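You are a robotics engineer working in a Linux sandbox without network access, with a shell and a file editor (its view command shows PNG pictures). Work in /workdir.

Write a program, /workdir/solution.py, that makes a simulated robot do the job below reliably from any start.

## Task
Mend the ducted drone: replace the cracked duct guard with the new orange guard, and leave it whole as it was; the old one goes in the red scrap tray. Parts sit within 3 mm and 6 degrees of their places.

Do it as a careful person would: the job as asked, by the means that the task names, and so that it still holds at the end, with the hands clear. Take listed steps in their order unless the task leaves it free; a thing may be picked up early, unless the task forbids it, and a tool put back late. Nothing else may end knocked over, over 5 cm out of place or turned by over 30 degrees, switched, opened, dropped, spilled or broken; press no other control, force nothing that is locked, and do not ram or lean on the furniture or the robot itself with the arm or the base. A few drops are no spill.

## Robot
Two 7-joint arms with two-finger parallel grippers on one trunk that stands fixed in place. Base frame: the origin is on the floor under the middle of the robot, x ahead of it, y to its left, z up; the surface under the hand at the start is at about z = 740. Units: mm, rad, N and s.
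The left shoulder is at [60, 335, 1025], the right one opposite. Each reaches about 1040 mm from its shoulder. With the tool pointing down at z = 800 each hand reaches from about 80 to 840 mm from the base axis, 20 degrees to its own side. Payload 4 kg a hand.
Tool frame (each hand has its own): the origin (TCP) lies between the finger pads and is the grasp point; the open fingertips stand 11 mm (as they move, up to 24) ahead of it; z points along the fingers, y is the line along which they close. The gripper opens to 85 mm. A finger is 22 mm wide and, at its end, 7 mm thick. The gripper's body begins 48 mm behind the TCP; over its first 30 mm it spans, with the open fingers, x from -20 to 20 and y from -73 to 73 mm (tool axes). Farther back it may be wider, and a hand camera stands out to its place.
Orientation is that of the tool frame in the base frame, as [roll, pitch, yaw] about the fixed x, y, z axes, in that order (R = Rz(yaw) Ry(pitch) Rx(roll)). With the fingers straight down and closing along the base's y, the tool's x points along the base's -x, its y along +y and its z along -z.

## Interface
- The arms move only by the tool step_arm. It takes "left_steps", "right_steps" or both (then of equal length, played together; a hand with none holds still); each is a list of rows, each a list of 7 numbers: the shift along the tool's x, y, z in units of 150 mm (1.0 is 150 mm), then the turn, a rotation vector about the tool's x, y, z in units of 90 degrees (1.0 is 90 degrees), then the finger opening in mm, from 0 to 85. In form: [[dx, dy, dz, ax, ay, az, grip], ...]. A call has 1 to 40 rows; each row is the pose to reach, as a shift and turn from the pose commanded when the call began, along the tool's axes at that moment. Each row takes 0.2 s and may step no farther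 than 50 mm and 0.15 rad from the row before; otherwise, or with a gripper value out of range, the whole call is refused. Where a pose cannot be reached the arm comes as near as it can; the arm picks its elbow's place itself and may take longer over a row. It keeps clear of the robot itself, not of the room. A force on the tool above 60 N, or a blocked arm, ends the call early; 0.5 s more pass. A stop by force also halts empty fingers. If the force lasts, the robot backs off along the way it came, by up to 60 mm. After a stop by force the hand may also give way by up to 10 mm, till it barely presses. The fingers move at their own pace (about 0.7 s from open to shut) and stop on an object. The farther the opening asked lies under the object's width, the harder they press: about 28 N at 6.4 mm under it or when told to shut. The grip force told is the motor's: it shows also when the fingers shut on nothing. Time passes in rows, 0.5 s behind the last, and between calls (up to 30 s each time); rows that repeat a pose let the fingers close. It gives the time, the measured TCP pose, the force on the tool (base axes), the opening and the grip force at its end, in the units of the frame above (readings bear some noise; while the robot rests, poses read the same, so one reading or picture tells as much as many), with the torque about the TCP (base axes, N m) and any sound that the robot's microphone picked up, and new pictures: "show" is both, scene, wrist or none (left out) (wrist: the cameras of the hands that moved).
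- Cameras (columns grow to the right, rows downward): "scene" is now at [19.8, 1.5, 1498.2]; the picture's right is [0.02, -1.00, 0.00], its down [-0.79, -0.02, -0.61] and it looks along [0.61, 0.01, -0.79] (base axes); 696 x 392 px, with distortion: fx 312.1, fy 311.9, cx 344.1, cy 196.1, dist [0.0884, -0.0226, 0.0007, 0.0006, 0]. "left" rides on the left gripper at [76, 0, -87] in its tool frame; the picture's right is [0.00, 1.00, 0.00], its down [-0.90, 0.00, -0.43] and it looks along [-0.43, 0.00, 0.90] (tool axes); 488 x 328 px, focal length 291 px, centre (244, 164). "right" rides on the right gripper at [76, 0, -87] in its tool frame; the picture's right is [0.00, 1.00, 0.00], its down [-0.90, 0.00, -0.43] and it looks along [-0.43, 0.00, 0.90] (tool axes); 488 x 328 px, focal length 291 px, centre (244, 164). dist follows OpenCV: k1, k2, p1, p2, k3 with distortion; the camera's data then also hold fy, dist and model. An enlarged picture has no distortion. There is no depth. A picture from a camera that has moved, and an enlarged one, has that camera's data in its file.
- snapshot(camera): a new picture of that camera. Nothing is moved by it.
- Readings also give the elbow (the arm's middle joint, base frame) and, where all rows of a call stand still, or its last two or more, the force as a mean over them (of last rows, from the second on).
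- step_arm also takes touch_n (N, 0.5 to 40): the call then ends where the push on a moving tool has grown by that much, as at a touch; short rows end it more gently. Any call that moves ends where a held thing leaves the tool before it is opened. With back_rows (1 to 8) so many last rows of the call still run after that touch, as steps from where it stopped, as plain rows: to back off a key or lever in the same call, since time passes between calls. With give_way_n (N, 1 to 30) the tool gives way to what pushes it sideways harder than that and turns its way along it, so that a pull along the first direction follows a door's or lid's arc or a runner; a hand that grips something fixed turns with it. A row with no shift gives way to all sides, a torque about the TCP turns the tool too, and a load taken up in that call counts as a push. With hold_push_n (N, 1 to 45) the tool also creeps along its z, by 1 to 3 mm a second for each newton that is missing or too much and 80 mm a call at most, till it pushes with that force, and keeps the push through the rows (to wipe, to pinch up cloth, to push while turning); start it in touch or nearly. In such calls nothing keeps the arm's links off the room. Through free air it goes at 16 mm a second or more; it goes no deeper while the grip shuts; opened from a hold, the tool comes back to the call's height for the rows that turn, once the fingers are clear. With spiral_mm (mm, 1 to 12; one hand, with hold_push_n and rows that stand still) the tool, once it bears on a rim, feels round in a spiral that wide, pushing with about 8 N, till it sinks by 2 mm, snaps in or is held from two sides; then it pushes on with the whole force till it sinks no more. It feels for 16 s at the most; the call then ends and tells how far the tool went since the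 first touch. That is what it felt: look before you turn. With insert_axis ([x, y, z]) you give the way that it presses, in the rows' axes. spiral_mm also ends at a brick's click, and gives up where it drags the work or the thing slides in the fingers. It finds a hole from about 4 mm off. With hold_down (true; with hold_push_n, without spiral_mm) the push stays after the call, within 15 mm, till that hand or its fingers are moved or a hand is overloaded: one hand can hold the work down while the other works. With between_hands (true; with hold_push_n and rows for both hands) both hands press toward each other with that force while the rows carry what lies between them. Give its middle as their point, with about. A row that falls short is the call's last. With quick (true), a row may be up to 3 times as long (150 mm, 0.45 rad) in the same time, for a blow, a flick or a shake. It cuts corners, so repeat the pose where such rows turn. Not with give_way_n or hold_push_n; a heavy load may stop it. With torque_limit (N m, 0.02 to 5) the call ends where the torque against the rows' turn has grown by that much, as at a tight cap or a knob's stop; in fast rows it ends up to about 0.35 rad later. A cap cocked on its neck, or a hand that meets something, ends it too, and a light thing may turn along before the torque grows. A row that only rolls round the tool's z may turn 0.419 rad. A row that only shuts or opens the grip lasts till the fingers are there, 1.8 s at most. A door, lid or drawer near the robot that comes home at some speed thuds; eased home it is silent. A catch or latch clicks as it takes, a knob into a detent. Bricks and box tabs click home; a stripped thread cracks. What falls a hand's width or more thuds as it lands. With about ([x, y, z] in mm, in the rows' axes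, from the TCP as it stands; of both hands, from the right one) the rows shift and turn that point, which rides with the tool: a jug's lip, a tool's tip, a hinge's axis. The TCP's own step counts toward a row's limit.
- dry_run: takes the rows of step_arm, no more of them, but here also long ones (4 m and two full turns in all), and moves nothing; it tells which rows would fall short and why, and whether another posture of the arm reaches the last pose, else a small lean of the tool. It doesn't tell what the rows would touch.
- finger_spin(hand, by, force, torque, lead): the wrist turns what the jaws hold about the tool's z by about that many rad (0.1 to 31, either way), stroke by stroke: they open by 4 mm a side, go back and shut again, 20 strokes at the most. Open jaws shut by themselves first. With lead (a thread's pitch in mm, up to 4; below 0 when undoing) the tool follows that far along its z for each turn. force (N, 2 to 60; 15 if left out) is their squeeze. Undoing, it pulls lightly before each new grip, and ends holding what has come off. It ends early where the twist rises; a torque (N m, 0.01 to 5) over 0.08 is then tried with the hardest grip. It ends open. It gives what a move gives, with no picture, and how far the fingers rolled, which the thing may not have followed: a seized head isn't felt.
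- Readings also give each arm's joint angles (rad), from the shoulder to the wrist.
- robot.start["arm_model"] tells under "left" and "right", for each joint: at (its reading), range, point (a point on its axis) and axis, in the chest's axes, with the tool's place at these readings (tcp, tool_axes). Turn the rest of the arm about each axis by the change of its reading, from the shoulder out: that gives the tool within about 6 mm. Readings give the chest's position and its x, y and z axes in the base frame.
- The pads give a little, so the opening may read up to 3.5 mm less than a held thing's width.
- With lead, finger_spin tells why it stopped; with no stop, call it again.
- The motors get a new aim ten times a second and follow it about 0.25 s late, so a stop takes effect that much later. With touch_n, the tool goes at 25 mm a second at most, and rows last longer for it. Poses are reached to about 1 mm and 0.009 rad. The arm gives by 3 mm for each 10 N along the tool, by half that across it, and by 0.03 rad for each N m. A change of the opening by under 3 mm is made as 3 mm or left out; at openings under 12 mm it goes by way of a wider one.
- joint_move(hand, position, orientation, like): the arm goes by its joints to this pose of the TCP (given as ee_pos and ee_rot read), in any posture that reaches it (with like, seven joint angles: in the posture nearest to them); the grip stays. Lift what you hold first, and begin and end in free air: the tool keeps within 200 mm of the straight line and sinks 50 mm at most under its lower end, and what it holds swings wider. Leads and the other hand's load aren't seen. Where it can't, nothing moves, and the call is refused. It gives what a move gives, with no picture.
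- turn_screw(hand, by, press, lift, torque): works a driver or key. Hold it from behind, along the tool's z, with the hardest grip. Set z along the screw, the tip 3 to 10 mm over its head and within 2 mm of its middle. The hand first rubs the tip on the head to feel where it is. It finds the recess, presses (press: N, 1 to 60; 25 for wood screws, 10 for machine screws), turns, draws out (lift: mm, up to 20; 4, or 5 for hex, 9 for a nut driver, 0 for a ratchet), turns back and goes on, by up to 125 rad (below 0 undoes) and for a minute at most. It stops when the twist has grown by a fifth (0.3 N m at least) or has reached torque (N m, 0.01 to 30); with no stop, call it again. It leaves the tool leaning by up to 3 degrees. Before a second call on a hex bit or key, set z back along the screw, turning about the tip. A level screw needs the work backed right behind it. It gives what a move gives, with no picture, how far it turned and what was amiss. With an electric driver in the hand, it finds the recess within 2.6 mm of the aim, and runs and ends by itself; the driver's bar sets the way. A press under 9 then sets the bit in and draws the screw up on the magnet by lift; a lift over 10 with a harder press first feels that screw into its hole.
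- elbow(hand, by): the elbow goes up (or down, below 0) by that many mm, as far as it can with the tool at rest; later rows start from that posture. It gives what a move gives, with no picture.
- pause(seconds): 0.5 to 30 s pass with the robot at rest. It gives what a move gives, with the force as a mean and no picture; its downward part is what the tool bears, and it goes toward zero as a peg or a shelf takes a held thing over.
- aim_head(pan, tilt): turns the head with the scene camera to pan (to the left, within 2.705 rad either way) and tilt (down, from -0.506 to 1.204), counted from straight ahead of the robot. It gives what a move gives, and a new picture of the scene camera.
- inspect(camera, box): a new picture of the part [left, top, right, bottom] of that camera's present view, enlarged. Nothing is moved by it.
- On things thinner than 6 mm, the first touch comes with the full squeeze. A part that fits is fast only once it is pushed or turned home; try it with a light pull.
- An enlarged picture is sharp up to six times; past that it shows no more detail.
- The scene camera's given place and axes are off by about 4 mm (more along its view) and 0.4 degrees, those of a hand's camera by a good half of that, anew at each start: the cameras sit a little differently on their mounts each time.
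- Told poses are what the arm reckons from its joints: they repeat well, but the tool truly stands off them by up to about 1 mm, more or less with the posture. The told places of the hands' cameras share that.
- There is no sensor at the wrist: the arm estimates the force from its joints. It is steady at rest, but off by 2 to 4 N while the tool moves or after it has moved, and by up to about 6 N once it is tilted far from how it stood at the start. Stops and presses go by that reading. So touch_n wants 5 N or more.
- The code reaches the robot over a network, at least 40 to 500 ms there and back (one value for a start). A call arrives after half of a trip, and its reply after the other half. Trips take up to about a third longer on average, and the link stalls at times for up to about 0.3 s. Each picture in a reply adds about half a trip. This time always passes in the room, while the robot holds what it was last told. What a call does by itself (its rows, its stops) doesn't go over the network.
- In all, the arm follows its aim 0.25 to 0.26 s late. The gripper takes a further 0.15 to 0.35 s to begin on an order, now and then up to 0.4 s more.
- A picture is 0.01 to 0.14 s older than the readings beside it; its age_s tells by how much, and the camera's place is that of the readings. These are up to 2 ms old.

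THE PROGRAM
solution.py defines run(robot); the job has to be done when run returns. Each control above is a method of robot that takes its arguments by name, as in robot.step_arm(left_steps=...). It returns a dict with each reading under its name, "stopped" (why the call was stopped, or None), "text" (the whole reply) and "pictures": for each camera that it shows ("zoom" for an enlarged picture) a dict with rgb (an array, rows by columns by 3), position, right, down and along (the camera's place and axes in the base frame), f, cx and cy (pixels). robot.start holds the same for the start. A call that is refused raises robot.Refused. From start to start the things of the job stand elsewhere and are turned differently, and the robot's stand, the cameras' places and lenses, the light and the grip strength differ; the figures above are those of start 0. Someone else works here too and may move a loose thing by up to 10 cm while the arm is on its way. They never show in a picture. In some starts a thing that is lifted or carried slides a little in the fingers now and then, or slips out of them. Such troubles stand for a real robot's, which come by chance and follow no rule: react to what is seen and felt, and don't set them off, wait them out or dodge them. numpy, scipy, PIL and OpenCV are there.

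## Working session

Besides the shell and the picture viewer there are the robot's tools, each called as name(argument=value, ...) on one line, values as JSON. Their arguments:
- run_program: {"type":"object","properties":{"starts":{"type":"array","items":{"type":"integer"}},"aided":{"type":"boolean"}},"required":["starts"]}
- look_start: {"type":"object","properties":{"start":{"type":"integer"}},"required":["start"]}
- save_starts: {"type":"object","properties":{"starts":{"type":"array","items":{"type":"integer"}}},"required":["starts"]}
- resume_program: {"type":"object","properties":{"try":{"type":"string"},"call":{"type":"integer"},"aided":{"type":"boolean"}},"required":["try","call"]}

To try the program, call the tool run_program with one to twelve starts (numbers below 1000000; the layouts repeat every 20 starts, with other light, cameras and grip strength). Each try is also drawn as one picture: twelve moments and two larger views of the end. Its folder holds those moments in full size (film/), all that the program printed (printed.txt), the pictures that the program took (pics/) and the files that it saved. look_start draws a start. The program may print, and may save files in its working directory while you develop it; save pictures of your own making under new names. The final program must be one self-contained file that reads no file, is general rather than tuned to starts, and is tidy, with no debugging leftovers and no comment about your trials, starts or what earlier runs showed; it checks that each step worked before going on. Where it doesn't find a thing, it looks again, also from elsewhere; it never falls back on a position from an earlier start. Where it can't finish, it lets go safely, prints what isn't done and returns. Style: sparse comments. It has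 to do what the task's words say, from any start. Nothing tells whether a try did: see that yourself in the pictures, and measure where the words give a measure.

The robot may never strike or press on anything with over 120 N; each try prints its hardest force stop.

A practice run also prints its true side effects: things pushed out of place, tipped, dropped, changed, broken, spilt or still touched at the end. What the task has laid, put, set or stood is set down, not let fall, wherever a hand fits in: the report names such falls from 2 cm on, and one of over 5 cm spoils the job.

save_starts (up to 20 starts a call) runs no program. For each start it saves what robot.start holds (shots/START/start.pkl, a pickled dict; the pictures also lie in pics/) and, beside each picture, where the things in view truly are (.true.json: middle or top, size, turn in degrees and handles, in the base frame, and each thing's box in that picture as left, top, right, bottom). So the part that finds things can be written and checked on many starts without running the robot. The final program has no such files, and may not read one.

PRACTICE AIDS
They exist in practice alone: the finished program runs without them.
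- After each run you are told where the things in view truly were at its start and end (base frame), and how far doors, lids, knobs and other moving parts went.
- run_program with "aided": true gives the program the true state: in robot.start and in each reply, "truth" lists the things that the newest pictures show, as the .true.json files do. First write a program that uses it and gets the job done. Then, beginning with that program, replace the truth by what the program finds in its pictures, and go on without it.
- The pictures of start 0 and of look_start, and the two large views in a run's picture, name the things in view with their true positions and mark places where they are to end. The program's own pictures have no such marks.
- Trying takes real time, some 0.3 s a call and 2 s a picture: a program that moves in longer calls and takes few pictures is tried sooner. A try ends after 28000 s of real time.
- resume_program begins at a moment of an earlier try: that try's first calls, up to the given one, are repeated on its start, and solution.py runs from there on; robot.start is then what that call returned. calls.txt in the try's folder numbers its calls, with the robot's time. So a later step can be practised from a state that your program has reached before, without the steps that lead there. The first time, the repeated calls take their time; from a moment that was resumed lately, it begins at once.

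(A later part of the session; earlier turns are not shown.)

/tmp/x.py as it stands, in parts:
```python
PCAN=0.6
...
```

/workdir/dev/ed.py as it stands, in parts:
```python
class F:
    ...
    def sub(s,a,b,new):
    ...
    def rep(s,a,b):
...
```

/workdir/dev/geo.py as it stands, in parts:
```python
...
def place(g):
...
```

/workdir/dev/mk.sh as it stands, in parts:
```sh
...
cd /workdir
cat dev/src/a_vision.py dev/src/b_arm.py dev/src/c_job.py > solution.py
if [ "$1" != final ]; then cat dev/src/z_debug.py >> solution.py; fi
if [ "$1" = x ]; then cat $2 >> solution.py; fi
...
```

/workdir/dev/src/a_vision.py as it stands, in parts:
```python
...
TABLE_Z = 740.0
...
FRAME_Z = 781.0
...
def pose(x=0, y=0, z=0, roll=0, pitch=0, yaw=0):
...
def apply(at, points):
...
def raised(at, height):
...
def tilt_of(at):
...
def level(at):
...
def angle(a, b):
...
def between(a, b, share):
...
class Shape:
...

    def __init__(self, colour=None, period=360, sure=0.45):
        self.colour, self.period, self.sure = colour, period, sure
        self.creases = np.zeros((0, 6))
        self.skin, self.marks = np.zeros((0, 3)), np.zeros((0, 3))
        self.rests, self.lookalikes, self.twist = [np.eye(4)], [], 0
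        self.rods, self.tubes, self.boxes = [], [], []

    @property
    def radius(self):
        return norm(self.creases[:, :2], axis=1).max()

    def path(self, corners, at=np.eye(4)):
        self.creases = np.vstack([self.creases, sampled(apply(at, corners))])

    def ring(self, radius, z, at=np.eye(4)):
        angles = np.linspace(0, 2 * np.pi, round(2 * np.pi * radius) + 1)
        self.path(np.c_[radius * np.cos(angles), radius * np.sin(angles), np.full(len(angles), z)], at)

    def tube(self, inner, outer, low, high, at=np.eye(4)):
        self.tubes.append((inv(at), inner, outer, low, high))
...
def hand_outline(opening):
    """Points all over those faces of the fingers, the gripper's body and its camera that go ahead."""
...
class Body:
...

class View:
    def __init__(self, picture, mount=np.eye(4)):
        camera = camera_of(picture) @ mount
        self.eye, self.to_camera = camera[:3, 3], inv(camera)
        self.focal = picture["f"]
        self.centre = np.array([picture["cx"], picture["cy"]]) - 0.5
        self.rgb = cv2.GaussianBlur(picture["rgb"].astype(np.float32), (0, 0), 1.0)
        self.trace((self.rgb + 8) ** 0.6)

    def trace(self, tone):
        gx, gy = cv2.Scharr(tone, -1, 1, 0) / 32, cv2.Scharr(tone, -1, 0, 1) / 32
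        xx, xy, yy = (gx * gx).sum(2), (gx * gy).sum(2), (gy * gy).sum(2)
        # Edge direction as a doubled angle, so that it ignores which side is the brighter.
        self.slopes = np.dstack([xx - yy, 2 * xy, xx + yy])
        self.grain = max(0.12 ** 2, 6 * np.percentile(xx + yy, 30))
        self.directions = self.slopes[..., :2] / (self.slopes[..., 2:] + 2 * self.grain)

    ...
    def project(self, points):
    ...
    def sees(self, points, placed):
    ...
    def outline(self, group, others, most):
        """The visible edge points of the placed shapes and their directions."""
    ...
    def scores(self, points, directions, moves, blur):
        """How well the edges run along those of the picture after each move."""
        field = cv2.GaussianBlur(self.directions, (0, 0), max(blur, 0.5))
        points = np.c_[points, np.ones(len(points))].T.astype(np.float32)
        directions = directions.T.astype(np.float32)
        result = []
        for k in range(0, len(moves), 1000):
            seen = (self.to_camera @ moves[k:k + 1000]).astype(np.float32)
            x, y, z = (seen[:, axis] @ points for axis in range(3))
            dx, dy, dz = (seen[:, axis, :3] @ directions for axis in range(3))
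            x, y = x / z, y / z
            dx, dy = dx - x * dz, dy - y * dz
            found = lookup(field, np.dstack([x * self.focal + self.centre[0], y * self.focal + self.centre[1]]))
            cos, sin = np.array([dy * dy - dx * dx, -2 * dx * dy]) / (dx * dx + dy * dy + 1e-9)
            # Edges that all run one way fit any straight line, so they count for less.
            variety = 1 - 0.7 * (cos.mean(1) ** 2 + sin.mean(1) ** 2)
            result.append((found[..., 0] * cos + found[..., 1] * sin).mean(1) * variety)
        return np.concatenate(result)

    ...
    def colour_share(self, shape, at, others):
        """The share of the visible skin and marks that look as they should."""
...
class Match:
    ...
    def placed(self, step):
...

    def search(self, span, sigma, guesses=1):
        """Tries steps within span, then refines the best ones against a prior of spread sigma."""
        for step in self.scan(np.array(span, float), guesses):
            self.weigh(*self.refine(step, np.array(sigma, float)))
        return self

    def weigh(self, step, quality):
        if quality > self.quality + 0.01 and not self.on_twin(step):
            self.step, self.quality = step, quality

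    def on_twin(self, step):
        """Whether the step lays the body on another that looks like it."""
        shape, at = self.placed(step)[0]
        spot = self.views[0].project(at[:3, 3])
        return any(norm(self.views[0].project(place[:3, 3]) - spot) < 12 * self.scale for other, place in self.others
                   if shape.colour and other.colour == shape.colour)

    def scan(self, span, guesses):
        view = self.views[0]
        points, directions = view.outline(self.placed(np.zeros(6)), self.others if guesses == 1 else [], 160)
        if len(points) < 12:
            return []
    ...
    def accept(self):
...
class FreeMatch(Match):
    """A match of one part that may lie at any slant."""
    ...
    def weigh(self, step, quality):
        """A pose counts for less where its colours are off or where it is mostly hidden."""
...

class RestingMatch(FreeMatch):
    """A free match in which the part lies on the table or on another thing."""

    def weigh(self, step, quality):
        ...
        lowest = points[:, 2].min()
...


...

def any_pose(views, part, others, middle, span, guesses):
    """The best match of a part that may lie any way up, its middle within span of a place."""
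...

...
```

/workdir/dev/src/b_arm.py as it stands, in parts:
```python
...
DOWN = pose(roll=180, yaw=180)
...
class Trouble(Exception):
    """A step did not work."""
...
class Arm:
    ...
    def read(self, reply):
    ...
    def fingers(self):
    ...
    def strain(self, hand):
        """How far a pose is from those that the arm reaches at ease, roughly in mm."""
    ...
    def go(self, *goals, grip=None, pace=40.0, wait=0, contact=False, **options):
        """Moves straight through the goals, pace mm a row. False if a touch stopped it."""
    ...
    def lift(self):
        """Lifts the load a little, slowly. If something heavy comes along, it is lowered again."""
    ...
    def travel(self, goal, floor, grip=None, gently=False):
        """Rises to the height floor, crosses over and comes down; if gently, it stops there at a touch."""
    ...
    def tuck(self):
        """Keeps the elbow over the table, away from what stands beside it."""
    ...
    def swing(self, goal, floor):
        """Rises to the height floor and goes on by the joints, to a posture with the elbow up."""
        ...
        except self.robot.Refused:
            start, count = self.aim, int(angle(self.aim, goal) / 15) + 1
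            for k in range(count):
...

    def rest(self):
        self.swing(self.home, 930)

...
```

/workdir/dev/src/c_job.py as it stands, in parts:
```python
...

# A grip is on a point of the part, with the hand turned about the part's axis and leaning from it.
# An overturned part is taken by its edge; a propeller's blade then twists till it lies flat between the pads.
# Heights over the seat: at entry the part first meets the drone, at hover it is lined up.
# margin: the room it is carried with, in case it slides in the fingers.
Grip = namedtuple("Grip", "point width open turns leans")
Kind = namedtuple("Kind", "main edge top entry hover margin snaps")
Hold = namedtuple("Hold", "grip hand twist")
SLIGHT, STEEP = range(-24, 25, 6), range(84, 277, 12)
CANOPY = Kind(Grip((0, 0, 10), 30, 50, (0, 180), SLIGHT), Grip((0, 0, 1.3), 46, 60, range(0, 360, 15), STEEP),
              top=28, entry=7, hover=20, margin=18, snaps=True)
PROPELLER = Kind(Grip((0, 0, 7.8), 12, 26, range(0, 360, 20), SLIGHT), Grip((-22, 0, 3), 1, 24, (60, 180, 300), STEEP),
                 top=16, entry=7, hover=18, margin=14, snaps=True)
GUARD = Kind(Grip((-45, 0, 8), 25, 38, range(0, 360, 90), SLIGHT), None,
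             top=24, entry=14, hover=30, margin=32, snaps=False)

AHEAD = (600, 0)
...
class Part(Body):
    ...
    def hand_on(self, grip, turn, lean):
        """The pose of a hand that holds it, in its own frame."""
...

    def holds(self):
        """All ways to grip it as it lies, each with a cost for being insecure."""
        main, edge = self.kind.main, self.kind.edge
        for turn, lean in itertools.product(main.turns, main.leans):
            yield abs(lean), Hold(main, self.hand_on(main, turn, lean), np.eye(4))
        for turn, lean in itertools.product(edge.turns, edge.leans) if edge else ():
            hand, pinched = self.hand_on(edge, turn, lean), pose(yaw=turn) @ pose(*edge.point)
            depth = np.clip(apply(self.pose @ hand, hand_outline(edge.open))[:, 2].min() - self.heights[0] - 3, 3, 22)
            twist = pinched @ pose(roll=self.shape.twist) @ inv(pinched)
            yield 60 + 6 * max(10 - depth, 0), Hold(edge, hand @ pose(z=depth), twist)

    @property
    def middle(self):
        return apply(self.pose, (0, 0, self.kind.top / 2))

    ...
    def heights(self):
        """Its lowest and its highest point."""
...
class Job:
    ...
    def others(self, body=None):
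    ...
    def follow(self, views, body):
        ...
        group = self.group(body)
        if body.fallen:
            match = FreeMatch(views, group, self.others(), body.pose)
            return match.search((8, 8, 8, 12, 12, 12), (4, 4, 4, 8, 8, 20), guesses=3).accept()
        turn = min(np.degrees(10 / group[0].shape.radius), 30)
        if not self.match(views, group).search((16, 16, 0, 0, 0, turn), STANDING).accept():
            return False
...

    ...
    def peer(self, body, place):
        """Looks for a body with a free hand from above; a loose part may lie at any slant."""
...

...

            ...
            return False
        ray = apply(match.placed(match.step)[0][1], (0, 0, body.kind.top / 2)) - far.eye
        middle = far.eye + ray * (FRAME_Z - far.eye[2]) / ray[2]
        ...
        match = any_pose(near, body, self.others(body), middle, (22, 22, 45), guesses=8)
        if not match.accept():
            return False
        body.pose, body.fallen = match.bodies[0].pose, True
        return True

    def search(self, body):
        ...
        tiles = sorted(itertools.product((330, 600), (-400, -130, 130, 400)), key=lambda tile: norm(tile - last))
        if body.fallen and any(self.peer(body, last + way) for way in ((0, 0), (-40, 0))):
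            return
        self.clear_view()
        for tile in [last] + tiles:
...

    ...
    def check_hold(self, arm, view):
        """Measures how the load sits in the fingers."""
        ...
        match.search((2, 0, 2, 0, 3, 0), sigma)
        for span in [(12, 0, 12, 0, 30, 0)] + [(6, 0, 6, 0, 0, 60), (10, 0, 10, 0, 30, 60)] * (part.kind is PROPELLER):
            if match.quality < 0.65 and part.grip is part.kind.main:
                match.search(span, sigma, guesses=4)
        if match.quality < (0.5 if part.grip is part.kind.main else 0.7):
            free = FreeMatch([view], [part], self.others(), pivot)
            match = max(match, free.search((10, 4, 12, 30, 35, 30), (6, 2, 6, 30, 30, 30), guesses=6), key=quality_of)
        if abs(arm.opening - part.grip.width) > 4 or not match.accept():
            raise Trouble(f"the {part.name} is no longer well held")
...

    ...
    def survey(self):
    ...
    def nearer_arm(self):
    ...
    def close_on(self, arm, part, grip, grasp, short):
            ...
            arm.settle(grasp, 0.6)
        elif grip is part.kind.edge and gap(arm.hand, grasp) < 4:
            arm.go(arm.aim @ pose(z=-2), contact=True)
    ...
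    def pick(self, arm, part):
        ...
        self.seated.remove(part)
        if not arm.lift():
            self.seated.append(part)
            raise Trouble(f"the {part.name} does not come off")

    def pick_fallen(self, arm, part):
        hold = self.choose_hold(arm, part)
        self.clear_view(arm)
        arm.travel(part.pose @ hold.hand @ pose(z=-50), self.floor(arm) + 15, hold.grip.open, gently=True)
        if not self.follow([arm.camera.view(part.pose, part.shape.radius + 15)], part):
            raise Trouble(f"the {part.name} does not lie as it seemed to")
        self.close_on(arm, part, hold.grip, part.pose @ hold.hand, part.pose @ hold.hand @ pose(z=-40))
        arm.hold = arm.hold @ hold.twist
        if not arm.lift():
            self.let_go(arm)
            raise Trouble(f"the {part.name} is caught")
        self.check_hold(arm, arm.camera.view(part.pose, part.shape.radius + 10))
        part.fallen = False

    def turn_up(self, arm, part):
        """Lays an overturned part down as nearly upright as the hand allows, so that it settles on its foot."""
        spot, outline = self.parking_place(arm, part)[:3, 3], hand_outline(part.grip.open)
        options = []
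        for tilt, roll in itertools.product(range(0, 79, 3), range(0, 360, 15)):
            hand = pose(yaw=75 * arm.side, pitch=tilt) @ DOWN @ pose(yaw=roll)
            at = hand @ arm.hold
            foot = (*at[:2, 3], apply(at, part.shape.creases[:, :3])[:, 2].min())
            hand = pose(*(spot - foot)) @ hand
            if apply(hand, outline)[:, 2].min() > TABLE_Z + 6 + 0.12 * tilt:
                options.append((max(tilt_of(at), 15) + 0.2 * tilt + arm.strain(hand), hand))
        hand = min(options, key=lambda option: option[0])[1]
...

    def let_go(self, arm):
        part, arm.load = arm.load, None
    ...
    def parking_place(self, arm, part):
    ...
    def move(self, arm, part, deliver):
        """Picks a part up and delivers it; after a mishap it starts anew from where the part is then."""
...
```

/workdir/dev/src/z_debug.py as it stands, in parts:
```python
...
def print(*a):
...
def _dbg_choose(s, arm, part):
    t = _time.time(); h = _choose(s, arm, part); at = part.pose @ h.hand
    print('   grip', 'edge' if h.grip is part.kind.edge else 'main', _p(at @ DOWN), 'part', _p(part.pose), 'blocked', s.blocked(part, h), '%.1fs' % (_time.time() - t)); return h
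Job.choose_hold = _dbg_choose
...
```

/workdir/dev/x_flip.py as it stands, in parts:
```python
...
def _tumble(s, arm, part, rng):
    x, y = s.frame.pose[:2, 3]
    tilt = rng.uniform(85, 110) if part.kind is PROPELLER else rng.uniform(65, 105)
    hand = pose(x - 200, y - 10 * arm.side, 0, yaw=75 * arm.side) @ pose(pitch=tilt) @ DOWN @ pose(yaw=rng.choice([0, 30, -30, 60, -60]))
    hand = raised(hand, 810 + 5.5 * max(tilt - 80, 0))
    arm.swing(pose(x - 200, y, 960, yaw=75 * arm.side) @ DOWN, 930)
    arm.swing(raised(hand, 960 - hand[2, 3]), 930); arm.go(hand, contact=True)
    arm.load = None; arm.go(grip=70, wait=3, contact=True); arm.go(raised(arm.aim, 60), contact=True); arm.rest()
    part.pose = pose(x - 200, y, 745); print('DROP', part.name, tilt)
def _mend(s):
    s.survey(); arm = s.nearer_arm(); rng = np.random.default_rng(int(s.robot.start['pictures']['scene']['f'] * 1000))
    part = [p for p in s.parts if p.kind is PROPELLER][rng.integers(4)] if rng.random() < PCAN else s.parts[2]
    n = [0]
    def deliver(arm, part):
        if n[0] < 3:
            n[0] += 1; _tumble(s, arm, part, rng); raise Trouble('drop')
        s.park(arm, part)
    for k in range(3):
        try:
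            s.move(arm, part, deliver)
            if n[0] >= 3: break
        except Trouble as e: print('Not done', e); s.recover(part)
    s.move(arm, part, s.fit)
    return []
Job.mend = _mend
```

View /tmp/t.png

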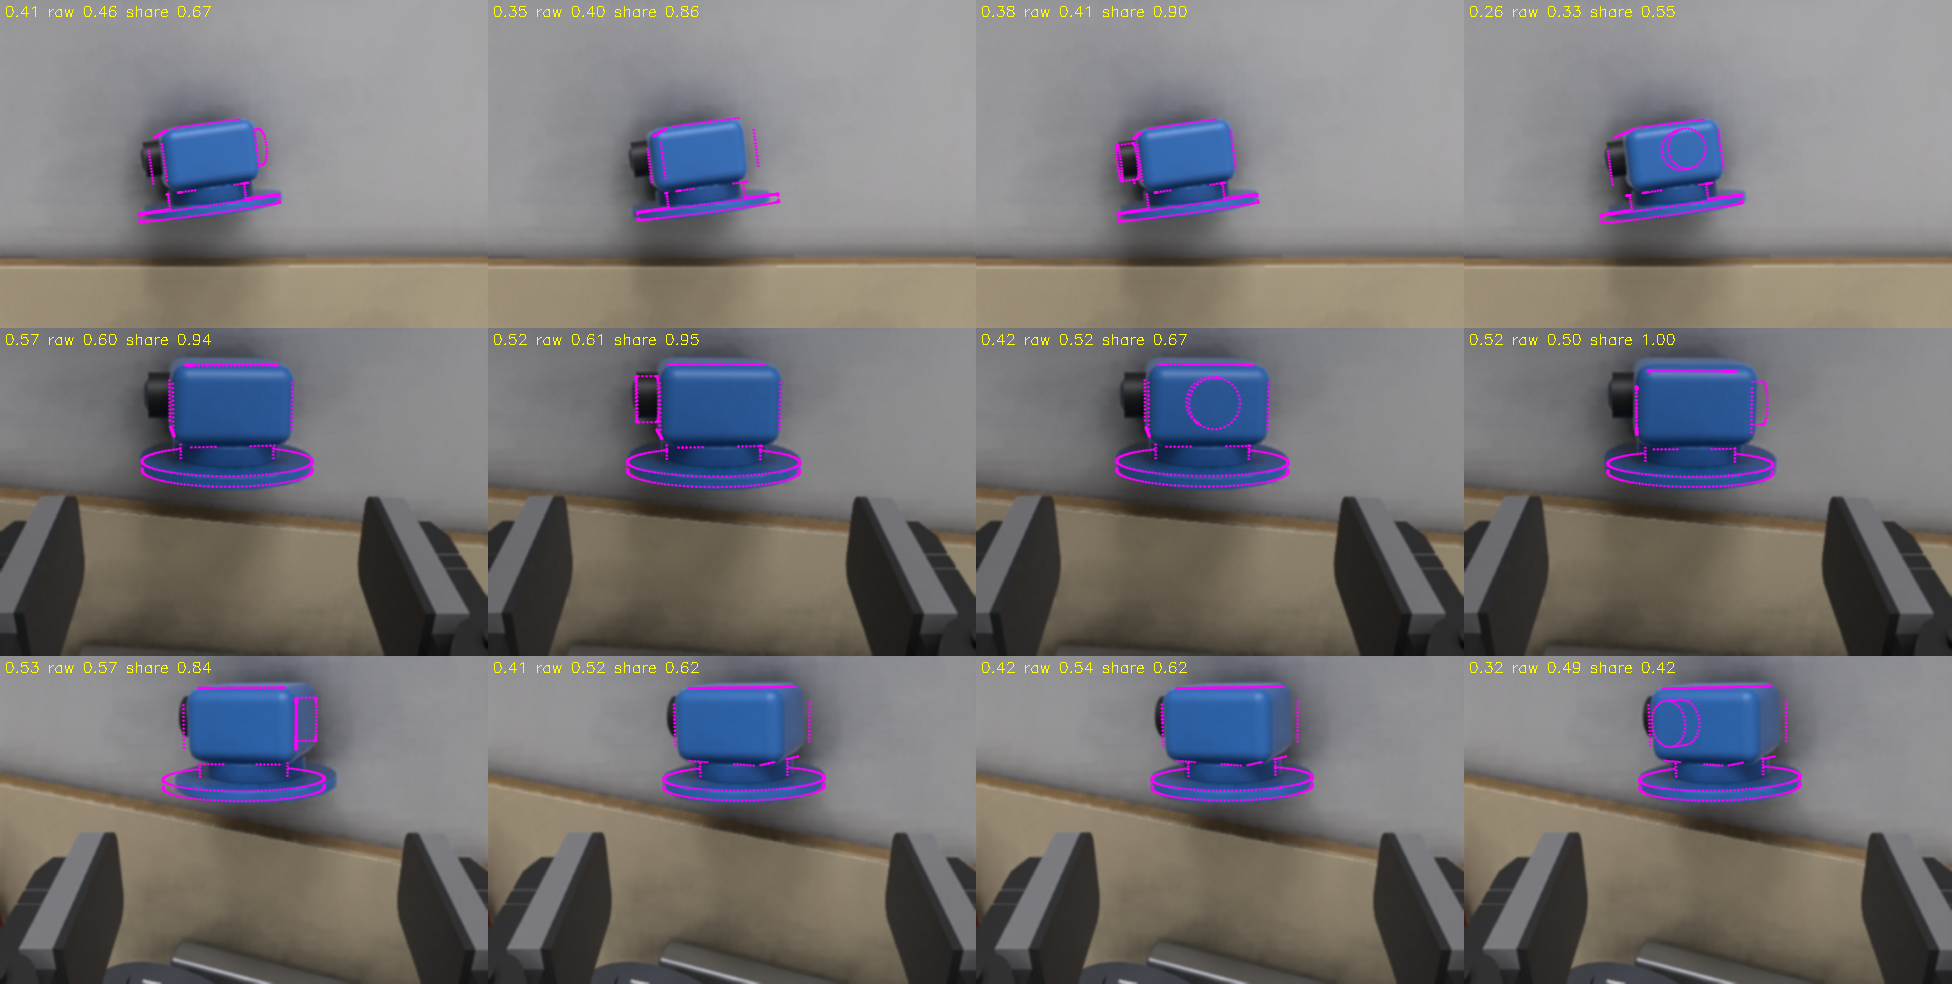

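```bash
cd /workdir && python - <<'E'
import sys; sys.path.insert(0,'dev')
from ed import F
with F('a_vision.py') as f:
    f.rep('''            cos, sin = np.array([dy * dy - dx * dx, -2 * dx * dy]) / (dx * dx + dy * dy + 1e-9)
            # Edges that all run one way fit any straight line, so they count for less.
            variety = 1 - 0.7 * (cos.mean(1) ** 2 + sin.mean(1) ** 2)
            result.append((found[..., 0] * cos + found[..., 1] * sin).mean(1) * variety)
''','''            cos, sin = doubled(dx, dy)
            result.append((found[..., 0] * cos + found[..., 1] * sin).mean(1) * variety(cos, sin))
''')
    f.rep("class View:",'''def doubled(dx, dy):
    """The direction across an edge as a doubled angle, which ignores which side is the brighter."""
    return np.array([dy * dy - dx * dx, -2 * dx * dy]) / (dx * dx + dy * dy + 1e-9)


def variety(cos, sin):
    """Edges that all run one way fit any straight line, so they count for less."""
    return 1 - 0.7 * (cos.mean(-1) ** 2 + sin.mean(-1) ** 2)


class View:''')
    f.rep("        # Edge direction as a doubled angle, so that it ignores which side is the brighter.\n","")
    f.sub('    def weigh(self, step, quality):\n        """A pose counts','class RestingMatch','''    def weigh(self, step, quality):
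        """A pose counts for more where its colours are right, for less where it is mostly hidden or edge-on."""
        (shape, at), = placed = self.placed(step)
        if 1.3 * quality > self.quality:
            factors, telling = [], 0.6 if shape.colour in ("white", "grey") else 0.9
            for view in self.views:
                points, directions = view.outline(placed, [], 200)
                along = view.project(points + 0.1 * directions) - view.project(points)
                factors.append((0.4 + telling * view.colour_share(shape, at, self.others))
                               * min(view.sees(points, self.others).mean() / 0.7, 1)
                               * min(variety(*doubled(*along.T)) / 0.85, 1))
            super().weigh(step, quality * np.mean(factors))


''')
    f.sub("def any_pose(",None,'''def any_pose(views, part, others, middle, span, guesses, hint=None):
    """The best match of a part that may lie any way up, its middle within span of a place."""
    def match(at, pivot, span, guesses):
        return RestingMatch(views, [Body(part.name, part.shape, at)], others, pivot).search(span, [99] * 6, guesses)

    shape, pivot = part.shape, pose(*middle)
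    tries = [] if hint is None else [match(hint, level(hint), (12, 12, 25, 10, 10, 10), 4)]
    for k, rest in enumerate(shape.rests):
        if not tries or tries[-1].quality < 0.8:
            turns = (42, 42, shape.period / 2 if k < 2 else 180)
            tries.append(match(pivot @ rest @ pose(z=-part.kind.top / 2), pivot, (*span, *turns), guesses))
    found = max(tries, key=quality_of).found
    return max(tries + [match(found @ move, found, (2, 2, 4, 5, 5, 5), 2) for move in shape.lookalikes], key=quality_of)
''')
    f.rep('''    def search(self, span, sigma, guesses=1):''','''    @property
    def found(self):
        return self.placed(self.step)[0][1]

    def search(self, span, sigma, guesses=1):''')
with F('b_arm.py') as f:
    f.sub('''            start, count = self.aim, int(angle(self.aim, goal) / 15) + 1''','    def rest(self','''            if angle(self.aim, goal) < 20:
                self.go(goal)
                return self.tuck()
            self.swing(between(self.aim, goal, 0.5), 0)
            self.swing(goal, 0)

''')
with F('c_job.py') as f:
    f.sub("# A grip is on a point","AHEAD = ",'''# A grip is on a point of the part, with the hand turned about the part's axis and leaning from it.
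# Heights over the seat: at entry the part first meets the drone, at hover it is lined up.
# margin: the room it is carried with, in case it slides in the fingers.
Grip = namedtuple("Grip", "point width open turns leans depth", defaults=[range(-24, 25, 6), 0])
Kind = namedtuple("Kind", "main overturned top entry hover margin snaps")
Hold = namedtuple("Hold", "grip hand twist")
STEEP = range(72, 193, 6)
CANOPY = Kind(Grip((0, 0, 10), 30, 50, (0, 180)), Grip((0, 0, 19), 30, 60, range(0, 360, 90), STEEP, 8),
              top=28, entry=7, hover=20, margin=18, snaps=True)
PROPELLER = Kind(Grip((0, 0, 7.8), 12, 26, range(0, 360, 20)), Grip((-22, 0, 3), 0, 24, (60, 180, 300), STEEP, 21),
                 top=16, entry=7, hover=18, margin=14, snaps=True)
GUARD = Kind(Grip((-45, 0, 8), 25, 38, range(0, 360, 90)), None,
             top=24, entry=14, hover=30, margin=32, snaps=False)

''')
    f.sub("    def holds(self):","    @property\n    def middle",'''    def holds(self):
        """All ways to grip it as it lies, each with a cost for being less useful."""
        grip = self.kind.main
        for turn, lean in itertools.product(grip.turns, grip.leans):
            yield abs(lean), Hold(grip, self.hand_on(grip, turn, lean), np.eye(4))
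        grip = self.kind.overturned
        for turn, lean in itertools.product(grip.turns, grip.leans) if grip else ():
            hand, pinched = self.hand_on(grip, turn, lean) @ pose(yaw=180), pose(yaw=turn) @ pose(*grip.point)
            room = apply(self.pose @ hand, hand_outline(grip.open))[:, 2].min() - self.heights[0] - 3
            depth = np.clip(room, 0, grip.depth)
            twist = pinched @ pose(roll=self.shape.twist) @ inv(pinched)
            yield 0.5 * lean + 6 * max(8 - depth, 0), Hold(grip, hand @ pose(z=depth), twist)

''')
    f.rep("elif grip is part.kind.edge and","elif grip is not part.kind.main and")
    f.sub("        arm.hold = arm.hold @ hold.twist\n","    def let_go(",'''        if not arm.lift():
            self.let_go(arm)
            raise Trouble(f"the {part.name} is caught")
        if arm.opening < 5:
            # A pinched blade twists till it lies flat between the pads.
            arm.hold = arm.hold @ hold.twist
        if hold.grip is part.kind.main:
            self.check_hold(arm, arm.camera.view(part.pose, part.shape.radius + 10))
        part.fallen = False

    def turn_up(self, arm, part):
        """Lays an overturned part down as nearly upright as the hand allows, so that it settles on its foot."""
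        spot, options = self.parking_place(arm, part)[:3, 3], []
        for tilt, roll in itertools.product(range(0, 79, 3), range(0, 360, 15)):
            hand = pose(yaw=75 * arm.side, pitch=tilt) @ DOWN @ pose(yaw=roll)
            at = hand @ arm.hold
            foot = (*at[:2, 3], apply(at, part.shape.creases[:, :3])[:, 2].min())
            hand = pose(*(spot - foot)) @ hand
            fall = max(TABLE_Z + 5 - apply(hand, hand_outline(part.grip.open))[:, 2].min(), 2)
            options.append((max(tilt_of(at), 15) + 0.2 * tilt + fall + arm.strain(hand), raised(hand, fall)))
        hand = min(options, key=lambda option: option[0])[1]
        arm.travel(raised(hand, 20), 880)
        arm.go(hand, pace=2, touch_n=6, contact=True)
        arm.load = None
        arm.go(grip=part.grip.open, wait=5, contact=True)
        arm.go(raised(arm.aim @ pose(z=-60), 5), pace=6, contact=True)
        arm.rest()

''')
    f.sub("        for span in [(12, 0, 12, 0, 30, 0)]","        if abs(arm.opening - part.grip.width) > 4 or",'''        for span in [(12, 0, 12, 0, 30, 0)] + [(6, 0, 6, 0, 0, 60), (10, 0, 10, 0, 30, 60)] * (part.kind is PROPELLER):
            if match.quality < 0.65:
                match.search(span, sigma, guesses=4)
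        if match.quality < 0.5:
            free = FreeMatch([view], [part], self.others(), pivot)
            match = max(match, free.search((8, 4, 8, 30, 30, 30), (6, 2, 6, 30, 30, 30), guesses=6), key=quality_of)
''')
    f.sub("        ray = apply(match.placed(match.step)[0][1]","        if not match.accept():\n            return False\n        body.pose, body.fallen",'''        ray = apply(match.found, (0, 0, body.kind.top / 2)) - far.eye
        middle = far.eye + ray * (FRAME_Z - far.eye[2]) / ray[2]
        near = [view(middle[:2], 100 + body.shape.radius, aside, 25) for aside in (-40, 40)]
        match = any_pose(near, body, self.others(body), middle, (22, 22, 45), guesses=8, hint=match.found)
''')
    f.rep('''        if body.fallen and any(self.peer(body, last + way) for way in ((0, 0), (-40, 0))):
            return
''','''        if body.fallen:
            places = [last] + [hand[:2, 3] for hand in body.tried[-1:]] + [last - (40, 0)]
            if any(self.peer(body, place) for place in places):
                return
''')
with F('z_debug.py') as f:
    f.rep("'edge' if h.grip is part.kind.edge else 'main'","'main' if h.grip is part.kind.main else 'over'")
E
python - <<'E'
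s=open('/workdir/dev/x_flip.py').read()
s=s.replace("tilt = rng.uniform(85, 110) if part.kind is PROPELLER else rng.uniform(65, 105)","tilt = rng.uniform(84, 92) if part.kind is PROPELLER else rng.uniform(65, 85)")
s=s.replace("hand = raised(hand, 810 + 5.5 * max(tilt - 80, 0))","hand = raised(hand, 795 + 5.5 * max(tilt - 80, 0))")
s=s.replace("    arm.swing(pose(x - 200, y, 960, yaw=75 * arm.side) @ DOWN, 930)\n","")
s=s.replace("arm.load = None; arm.go(grip=70","arm.load = None; arm.go(grip=75")
s=s[:s.index("def _mend")]+'''def _mend(s):
    s.survey(); arm = s.nearer_arm(); rng = np.random.default_rng(int(s.robot.start['pictures']['scene']['f'] * 1000))
    part = [p for p in s.parts if p.kind is PROPELLER][rng.integers(4)] if rng.random() < PCAN else s.parts[2]
    t0 = _time.time(); rec = s.recover
    def recover(part):
        if _time.time() - t0 > LIMIT: raise s.robot.Refused('time is up')
        rec(part)
    s.recover = recover
    def deliver(arm, part):
        _tumble(s, arm, part, rng); raise Trouble('drop')
    while True:
        try: s.move(arm, part, deliver)
        except Trouble as e: print('Not done', e); s.recover(part)
Job.mend = _mend
'''
open('/workdir/dev/x_flip.py','w').write(s)
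E
(echo "PCAN=0.6; LIMIT=700"; cat dev/x_flip.py) > /tmp/x.py; dev/mk.sh x /tmp/x.py
```

```text
1513 solution.py
```

run_program(starts=[40,43], aided=true)

```text
start 40: the program ran to its end; ended at 506 s after 216 calls; force stops 0; side effects: none; picture: runs/026_start40/film.png
truly, at the start (base frame, mm): orange guard middle [664.0, 227.0, 760.0], turned -121.0 degrees; green propeller middle [615.0, -62.0, 803.0], turned -90.0 degrees; white propeller middle [615.0, 28.0, 803.0], turned -90.0 degrees; green propeller middle [525.0, 28.0, 803.0], turned -90.0 degrees; white propeller middle [525.0, -62.0, 803.0], turned -90.0 degrees; blue camera canopy middle [570.0, -10.0, 815.0], turned -90.0 degrees; cracked duct guard middle [570.0, -10.0, 793.0], turned -90.0 degrees; red scrap tray top [575.0, -260.0, 752.0], turned -90.0 degrees; red scrap tray middle [575.0, -260.0, 759.0], turned -90.0 degrees; ducted drone middle [570.0, -10.0, 778.0], turned -90.0 degrees; beige repair board middle [605.0, -10.0, 744.0], turned -90.0 degrees
truly, at the end (base frame, mm): orange guard middle [664.0, 227.0, 760.0], turned -121.0 degrees; green propeller middle [615.0, -62.0, 803.0], turned -90.0 degrees; white propeller middle [615.0, 28.0, 803.0], turned -90.0 degrees; green propeller middle [525.0, 28.0, 803.0], turned -90.0 degrees; white propeller middle [525.0, -62.0, 803.0], turned -90.0 degrees; blue camera canopy middle [380.0, -36.0, 754.0], turned -69.0 degrees; cracked duct guard middle [570.0, -10.0, 793.0], turned -90.0 degrees; red scrap tray top [575.0, -260.0, 752.0], turned -90.0 degrees; red scrap tray middle [575.0, -260.0, 759.0], turned -90.0 degrees; green swab tube middle [425.0, 705.0, 780.0], turned -90.0 degrees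; blue spray bottle middle [425.0, 770.0, 787.0], turned -90.0 degrees
Not done
Not done, as the right arm was stopped: stopped in row 4 (right hand): the arm was blocked

start 43: the program ran to its end; ended at 1187 s after 485 calls; force stops 0; side effects: none; picture: runs/026_start43/film.png
truly, at the start (base frame, mm): orange guard middle [465.0, 342.0, 760.0], turned -153.0 degrees; green propeller middle [615.0, 38.0, 803.0], turned -90.0 degrees; white propeller middle [615.0, 128.0, 803.0], turned -90.0 degrees; green propeller middle [525.0, 128.0, 803.0], turned -90.0 degrees; white propeller middle [525.0, 38.0, 803.0], turned -90.0 degrees; blue camera canopy middle [570.0, 90.0, 815.0], turned -90.0 degrees; cracked duct guard middle [570.0, 90.0, 793.0], turned -90.0 degrees; red scrap tray top [575.0, -160.0, 752.0], turned -90.0 degrees; red scrap tray middle [575.0, -160.0, 759.0], turned -90.0 degrees; ducted drone middle [570.0, 90.0, 778.0], turned -90.0 degrees; beige repair board middle [605.0, 90.0, 744.0], turned -90.0 degrees
truly, at the end (base frame, mm): orange guard middle [491.0, 401.0, 760.0], turned -156.0 degrees; green propeller middle [311.0, 76.0, 746.0], turned 126.0 degrees; white propeller middle [614.0, 128.0, 803.0], turned -90.0 degrees; green propeller middle [524.0, 127.0, 803.0], turned -90.0 degrees; white propeller middle [525.0, 37.0, 803.0], turned -90.0 degrees; blue camera canopy middle [580.0, 89.0, 820.0], turned -102.0 degrees; cracked duct guard middle [570.0, 89.0, 793.0], turned -90.0 degrees; red scrap tray top [575.0, -160.0, 752.0], turned -90.0 degrees; red scrap tray middle [575.0, -160.0, 759.0], turned -90.0 degrees; ducted drone middle [570.0, 90.0, 778.0], turned -90.0 degrees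; beige repair board middle [605.0, 90.0, 744.0], turned -90.0 degrees
Not done
Not done, as time is up. Still to do: put the cracked guard in the scrap tray; put the ora
```

```bash
cd /workdir && ls && wc -l dev/src/*.py dev/src_v5/*.py && python dev/brief.py 026_start43 | head -150
```

```text
__pycache__
dev
pics
runs
shots
solution.py
start0
   610 dev/src/a_vision.py
   222 dev/src/b_arm.py
   565 dev/src/c_job.py
    91 dev/src/z_debug.py
   578 dev/src_v5/a_vision.py
   196 dev/src_v5/b_arm.py
   568 dev/src_v5/c_job.py
    88 dev/src_v5/z_debug.py
  2918 total
DROP green propeller 88.33982681674638
rec [((374, 39, 748), 4, 0)] peer
   grip main [367, 39, 771, 24, 0] part [367, 39, 739, 4, 0] blocked 0 0s
   REF  it found no way there; nothing moved
DROP green propeller 87.92833461610292
rec [((432, 72, 748), -50, 0)] peer
   grip main [427, 77, 770, 29, 0] part [427, 78, 738, -50, 0] blocked 0 0s
DROP green propeller 86.95005109767777
rec [((287, -63, 753), -57, 137)] peer peer peer peer peer peer peer
   grip over [292, -69, 769, 120, 23] part [281, -53, 753, 54, 136] blocked 0 0s
   ! the green propeller does not lie as it seemed to
rec [((287, -63, 753), -57, 137)] peer
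   grip over [292, -68, 769, 121, 2] part [282, -53, 753, 54, 137] blocked 0 0s
== turn_up left green propeller
rec [((385, 132, 748), 67, 0)] peer
   grip main [382, 126, 770, 27, 0] part [382, 126, 738, 67, 0] blocked 0 0s
   REF  it found no way there; nothing moved
   REF  it found no way there; nothing moved
   REF  it found no way there; nothing moved
   REF  it found no way there; nothing moved
   REF  it found no way there; nothing moved
DROP green propeller 84.18858083717434
rec [((356, 62, 748), 99, 0)] peer
   grip main [357, 55, 771, 39, 0] part [356, 55, 739, -20, 0] blocked 0 0s
   REF  it found no way there; nothing moved
   REF  it found no way there; nothing moved
   REF  it found no way there; nothing moved
   REF  it found no way there; nothing moved
   REF  it found no way there; nothing moved
   REF  it found no way there; nothing moved
   REF  it found no way there; nothing moved
   REF  it found no way there; nothing moved
DROP green propeller 90.3955467976082
rec [((354, 168, 746), -73, 137)] peer
   grip over [361, 183, 769, -139, 22] part [347, 171, 753, 42, 136] blocked 0 0s
   ! the green propeller does not lie as it seemed to
rec [((354, 168, 746), -73, 137)] peer
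   grip over [360, 183, 769, -139, 2] part [347, 171, 753, 42, 136] blocked 0 0s
== turn_up left green propeller
   REF  it found no way there; nothing moved
   REF  it found no way there; nothing moved
   REF  it found no way there; nothing moved
Not done the green propeller could not be brought to its pla
rec [((381, 138, 748), -178, 0)] peer
   grip main [387, 138, 770, 2, 0] part [387, 138, 738, -57, 0] blocked 0 0s
   REF  it found no way there; nothing moved
   REF  it found no way there; nothing moved
   REF  it found no way there; nothing moved
   REF  it found no way there; nothing moved
   REF  it found no way there; nothing moved
   REF  it found no way there; nothing moved
   REF  it found no way there; nothing moved
DROP green propeller 91.39167125834585
rec [((476, 45, 759), -131, 153)] peer
   grip over [462, 35, 779, 59, 23] part [480, 53, 763, -8, 152] blocked 1 0s
== turn_up left green propeller
rec [((389, 165, 748), 173, 0)] peer
   grip main [396, 164, 770, 33, 0] part [396, 164, 738, 53, 0] blocked 0 0s
DROP green propeller 89.50688553062439
rec [((238, 24, 748), -51, 180)] peer peer peer
   grip over [207, 25, 767, 9, 16] part [233, 30, 755, -50, 178] blocked 0 0s
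== turn_up left green propeller
rec [((390, 149, 746), 119, 137)] peer
   grip over [406, 146, 769, -174, 16] part [387, 143, 753, 7, 136] blocked 0 0s
== turn_up left green propeller
   REF  it found no way there; nothing moved
rec [((378, 112, 748), -48, 0)] peer
   grip main [373, 117, 770, 51, 0] part [373, 117, 738, -48, 0] blocked 0 0s
DROP green propeller 84.990907997364
rec [((311, 76, 746), 126, 137)] peer
   grip over [308, 58, 768, 58, 23] part [317, 75, 752, -118, 137] blocked 0 0s
   ! the green propeller does not lie as it seemed to
Not done, as time is up. Still to do: put the cracked guard 
```

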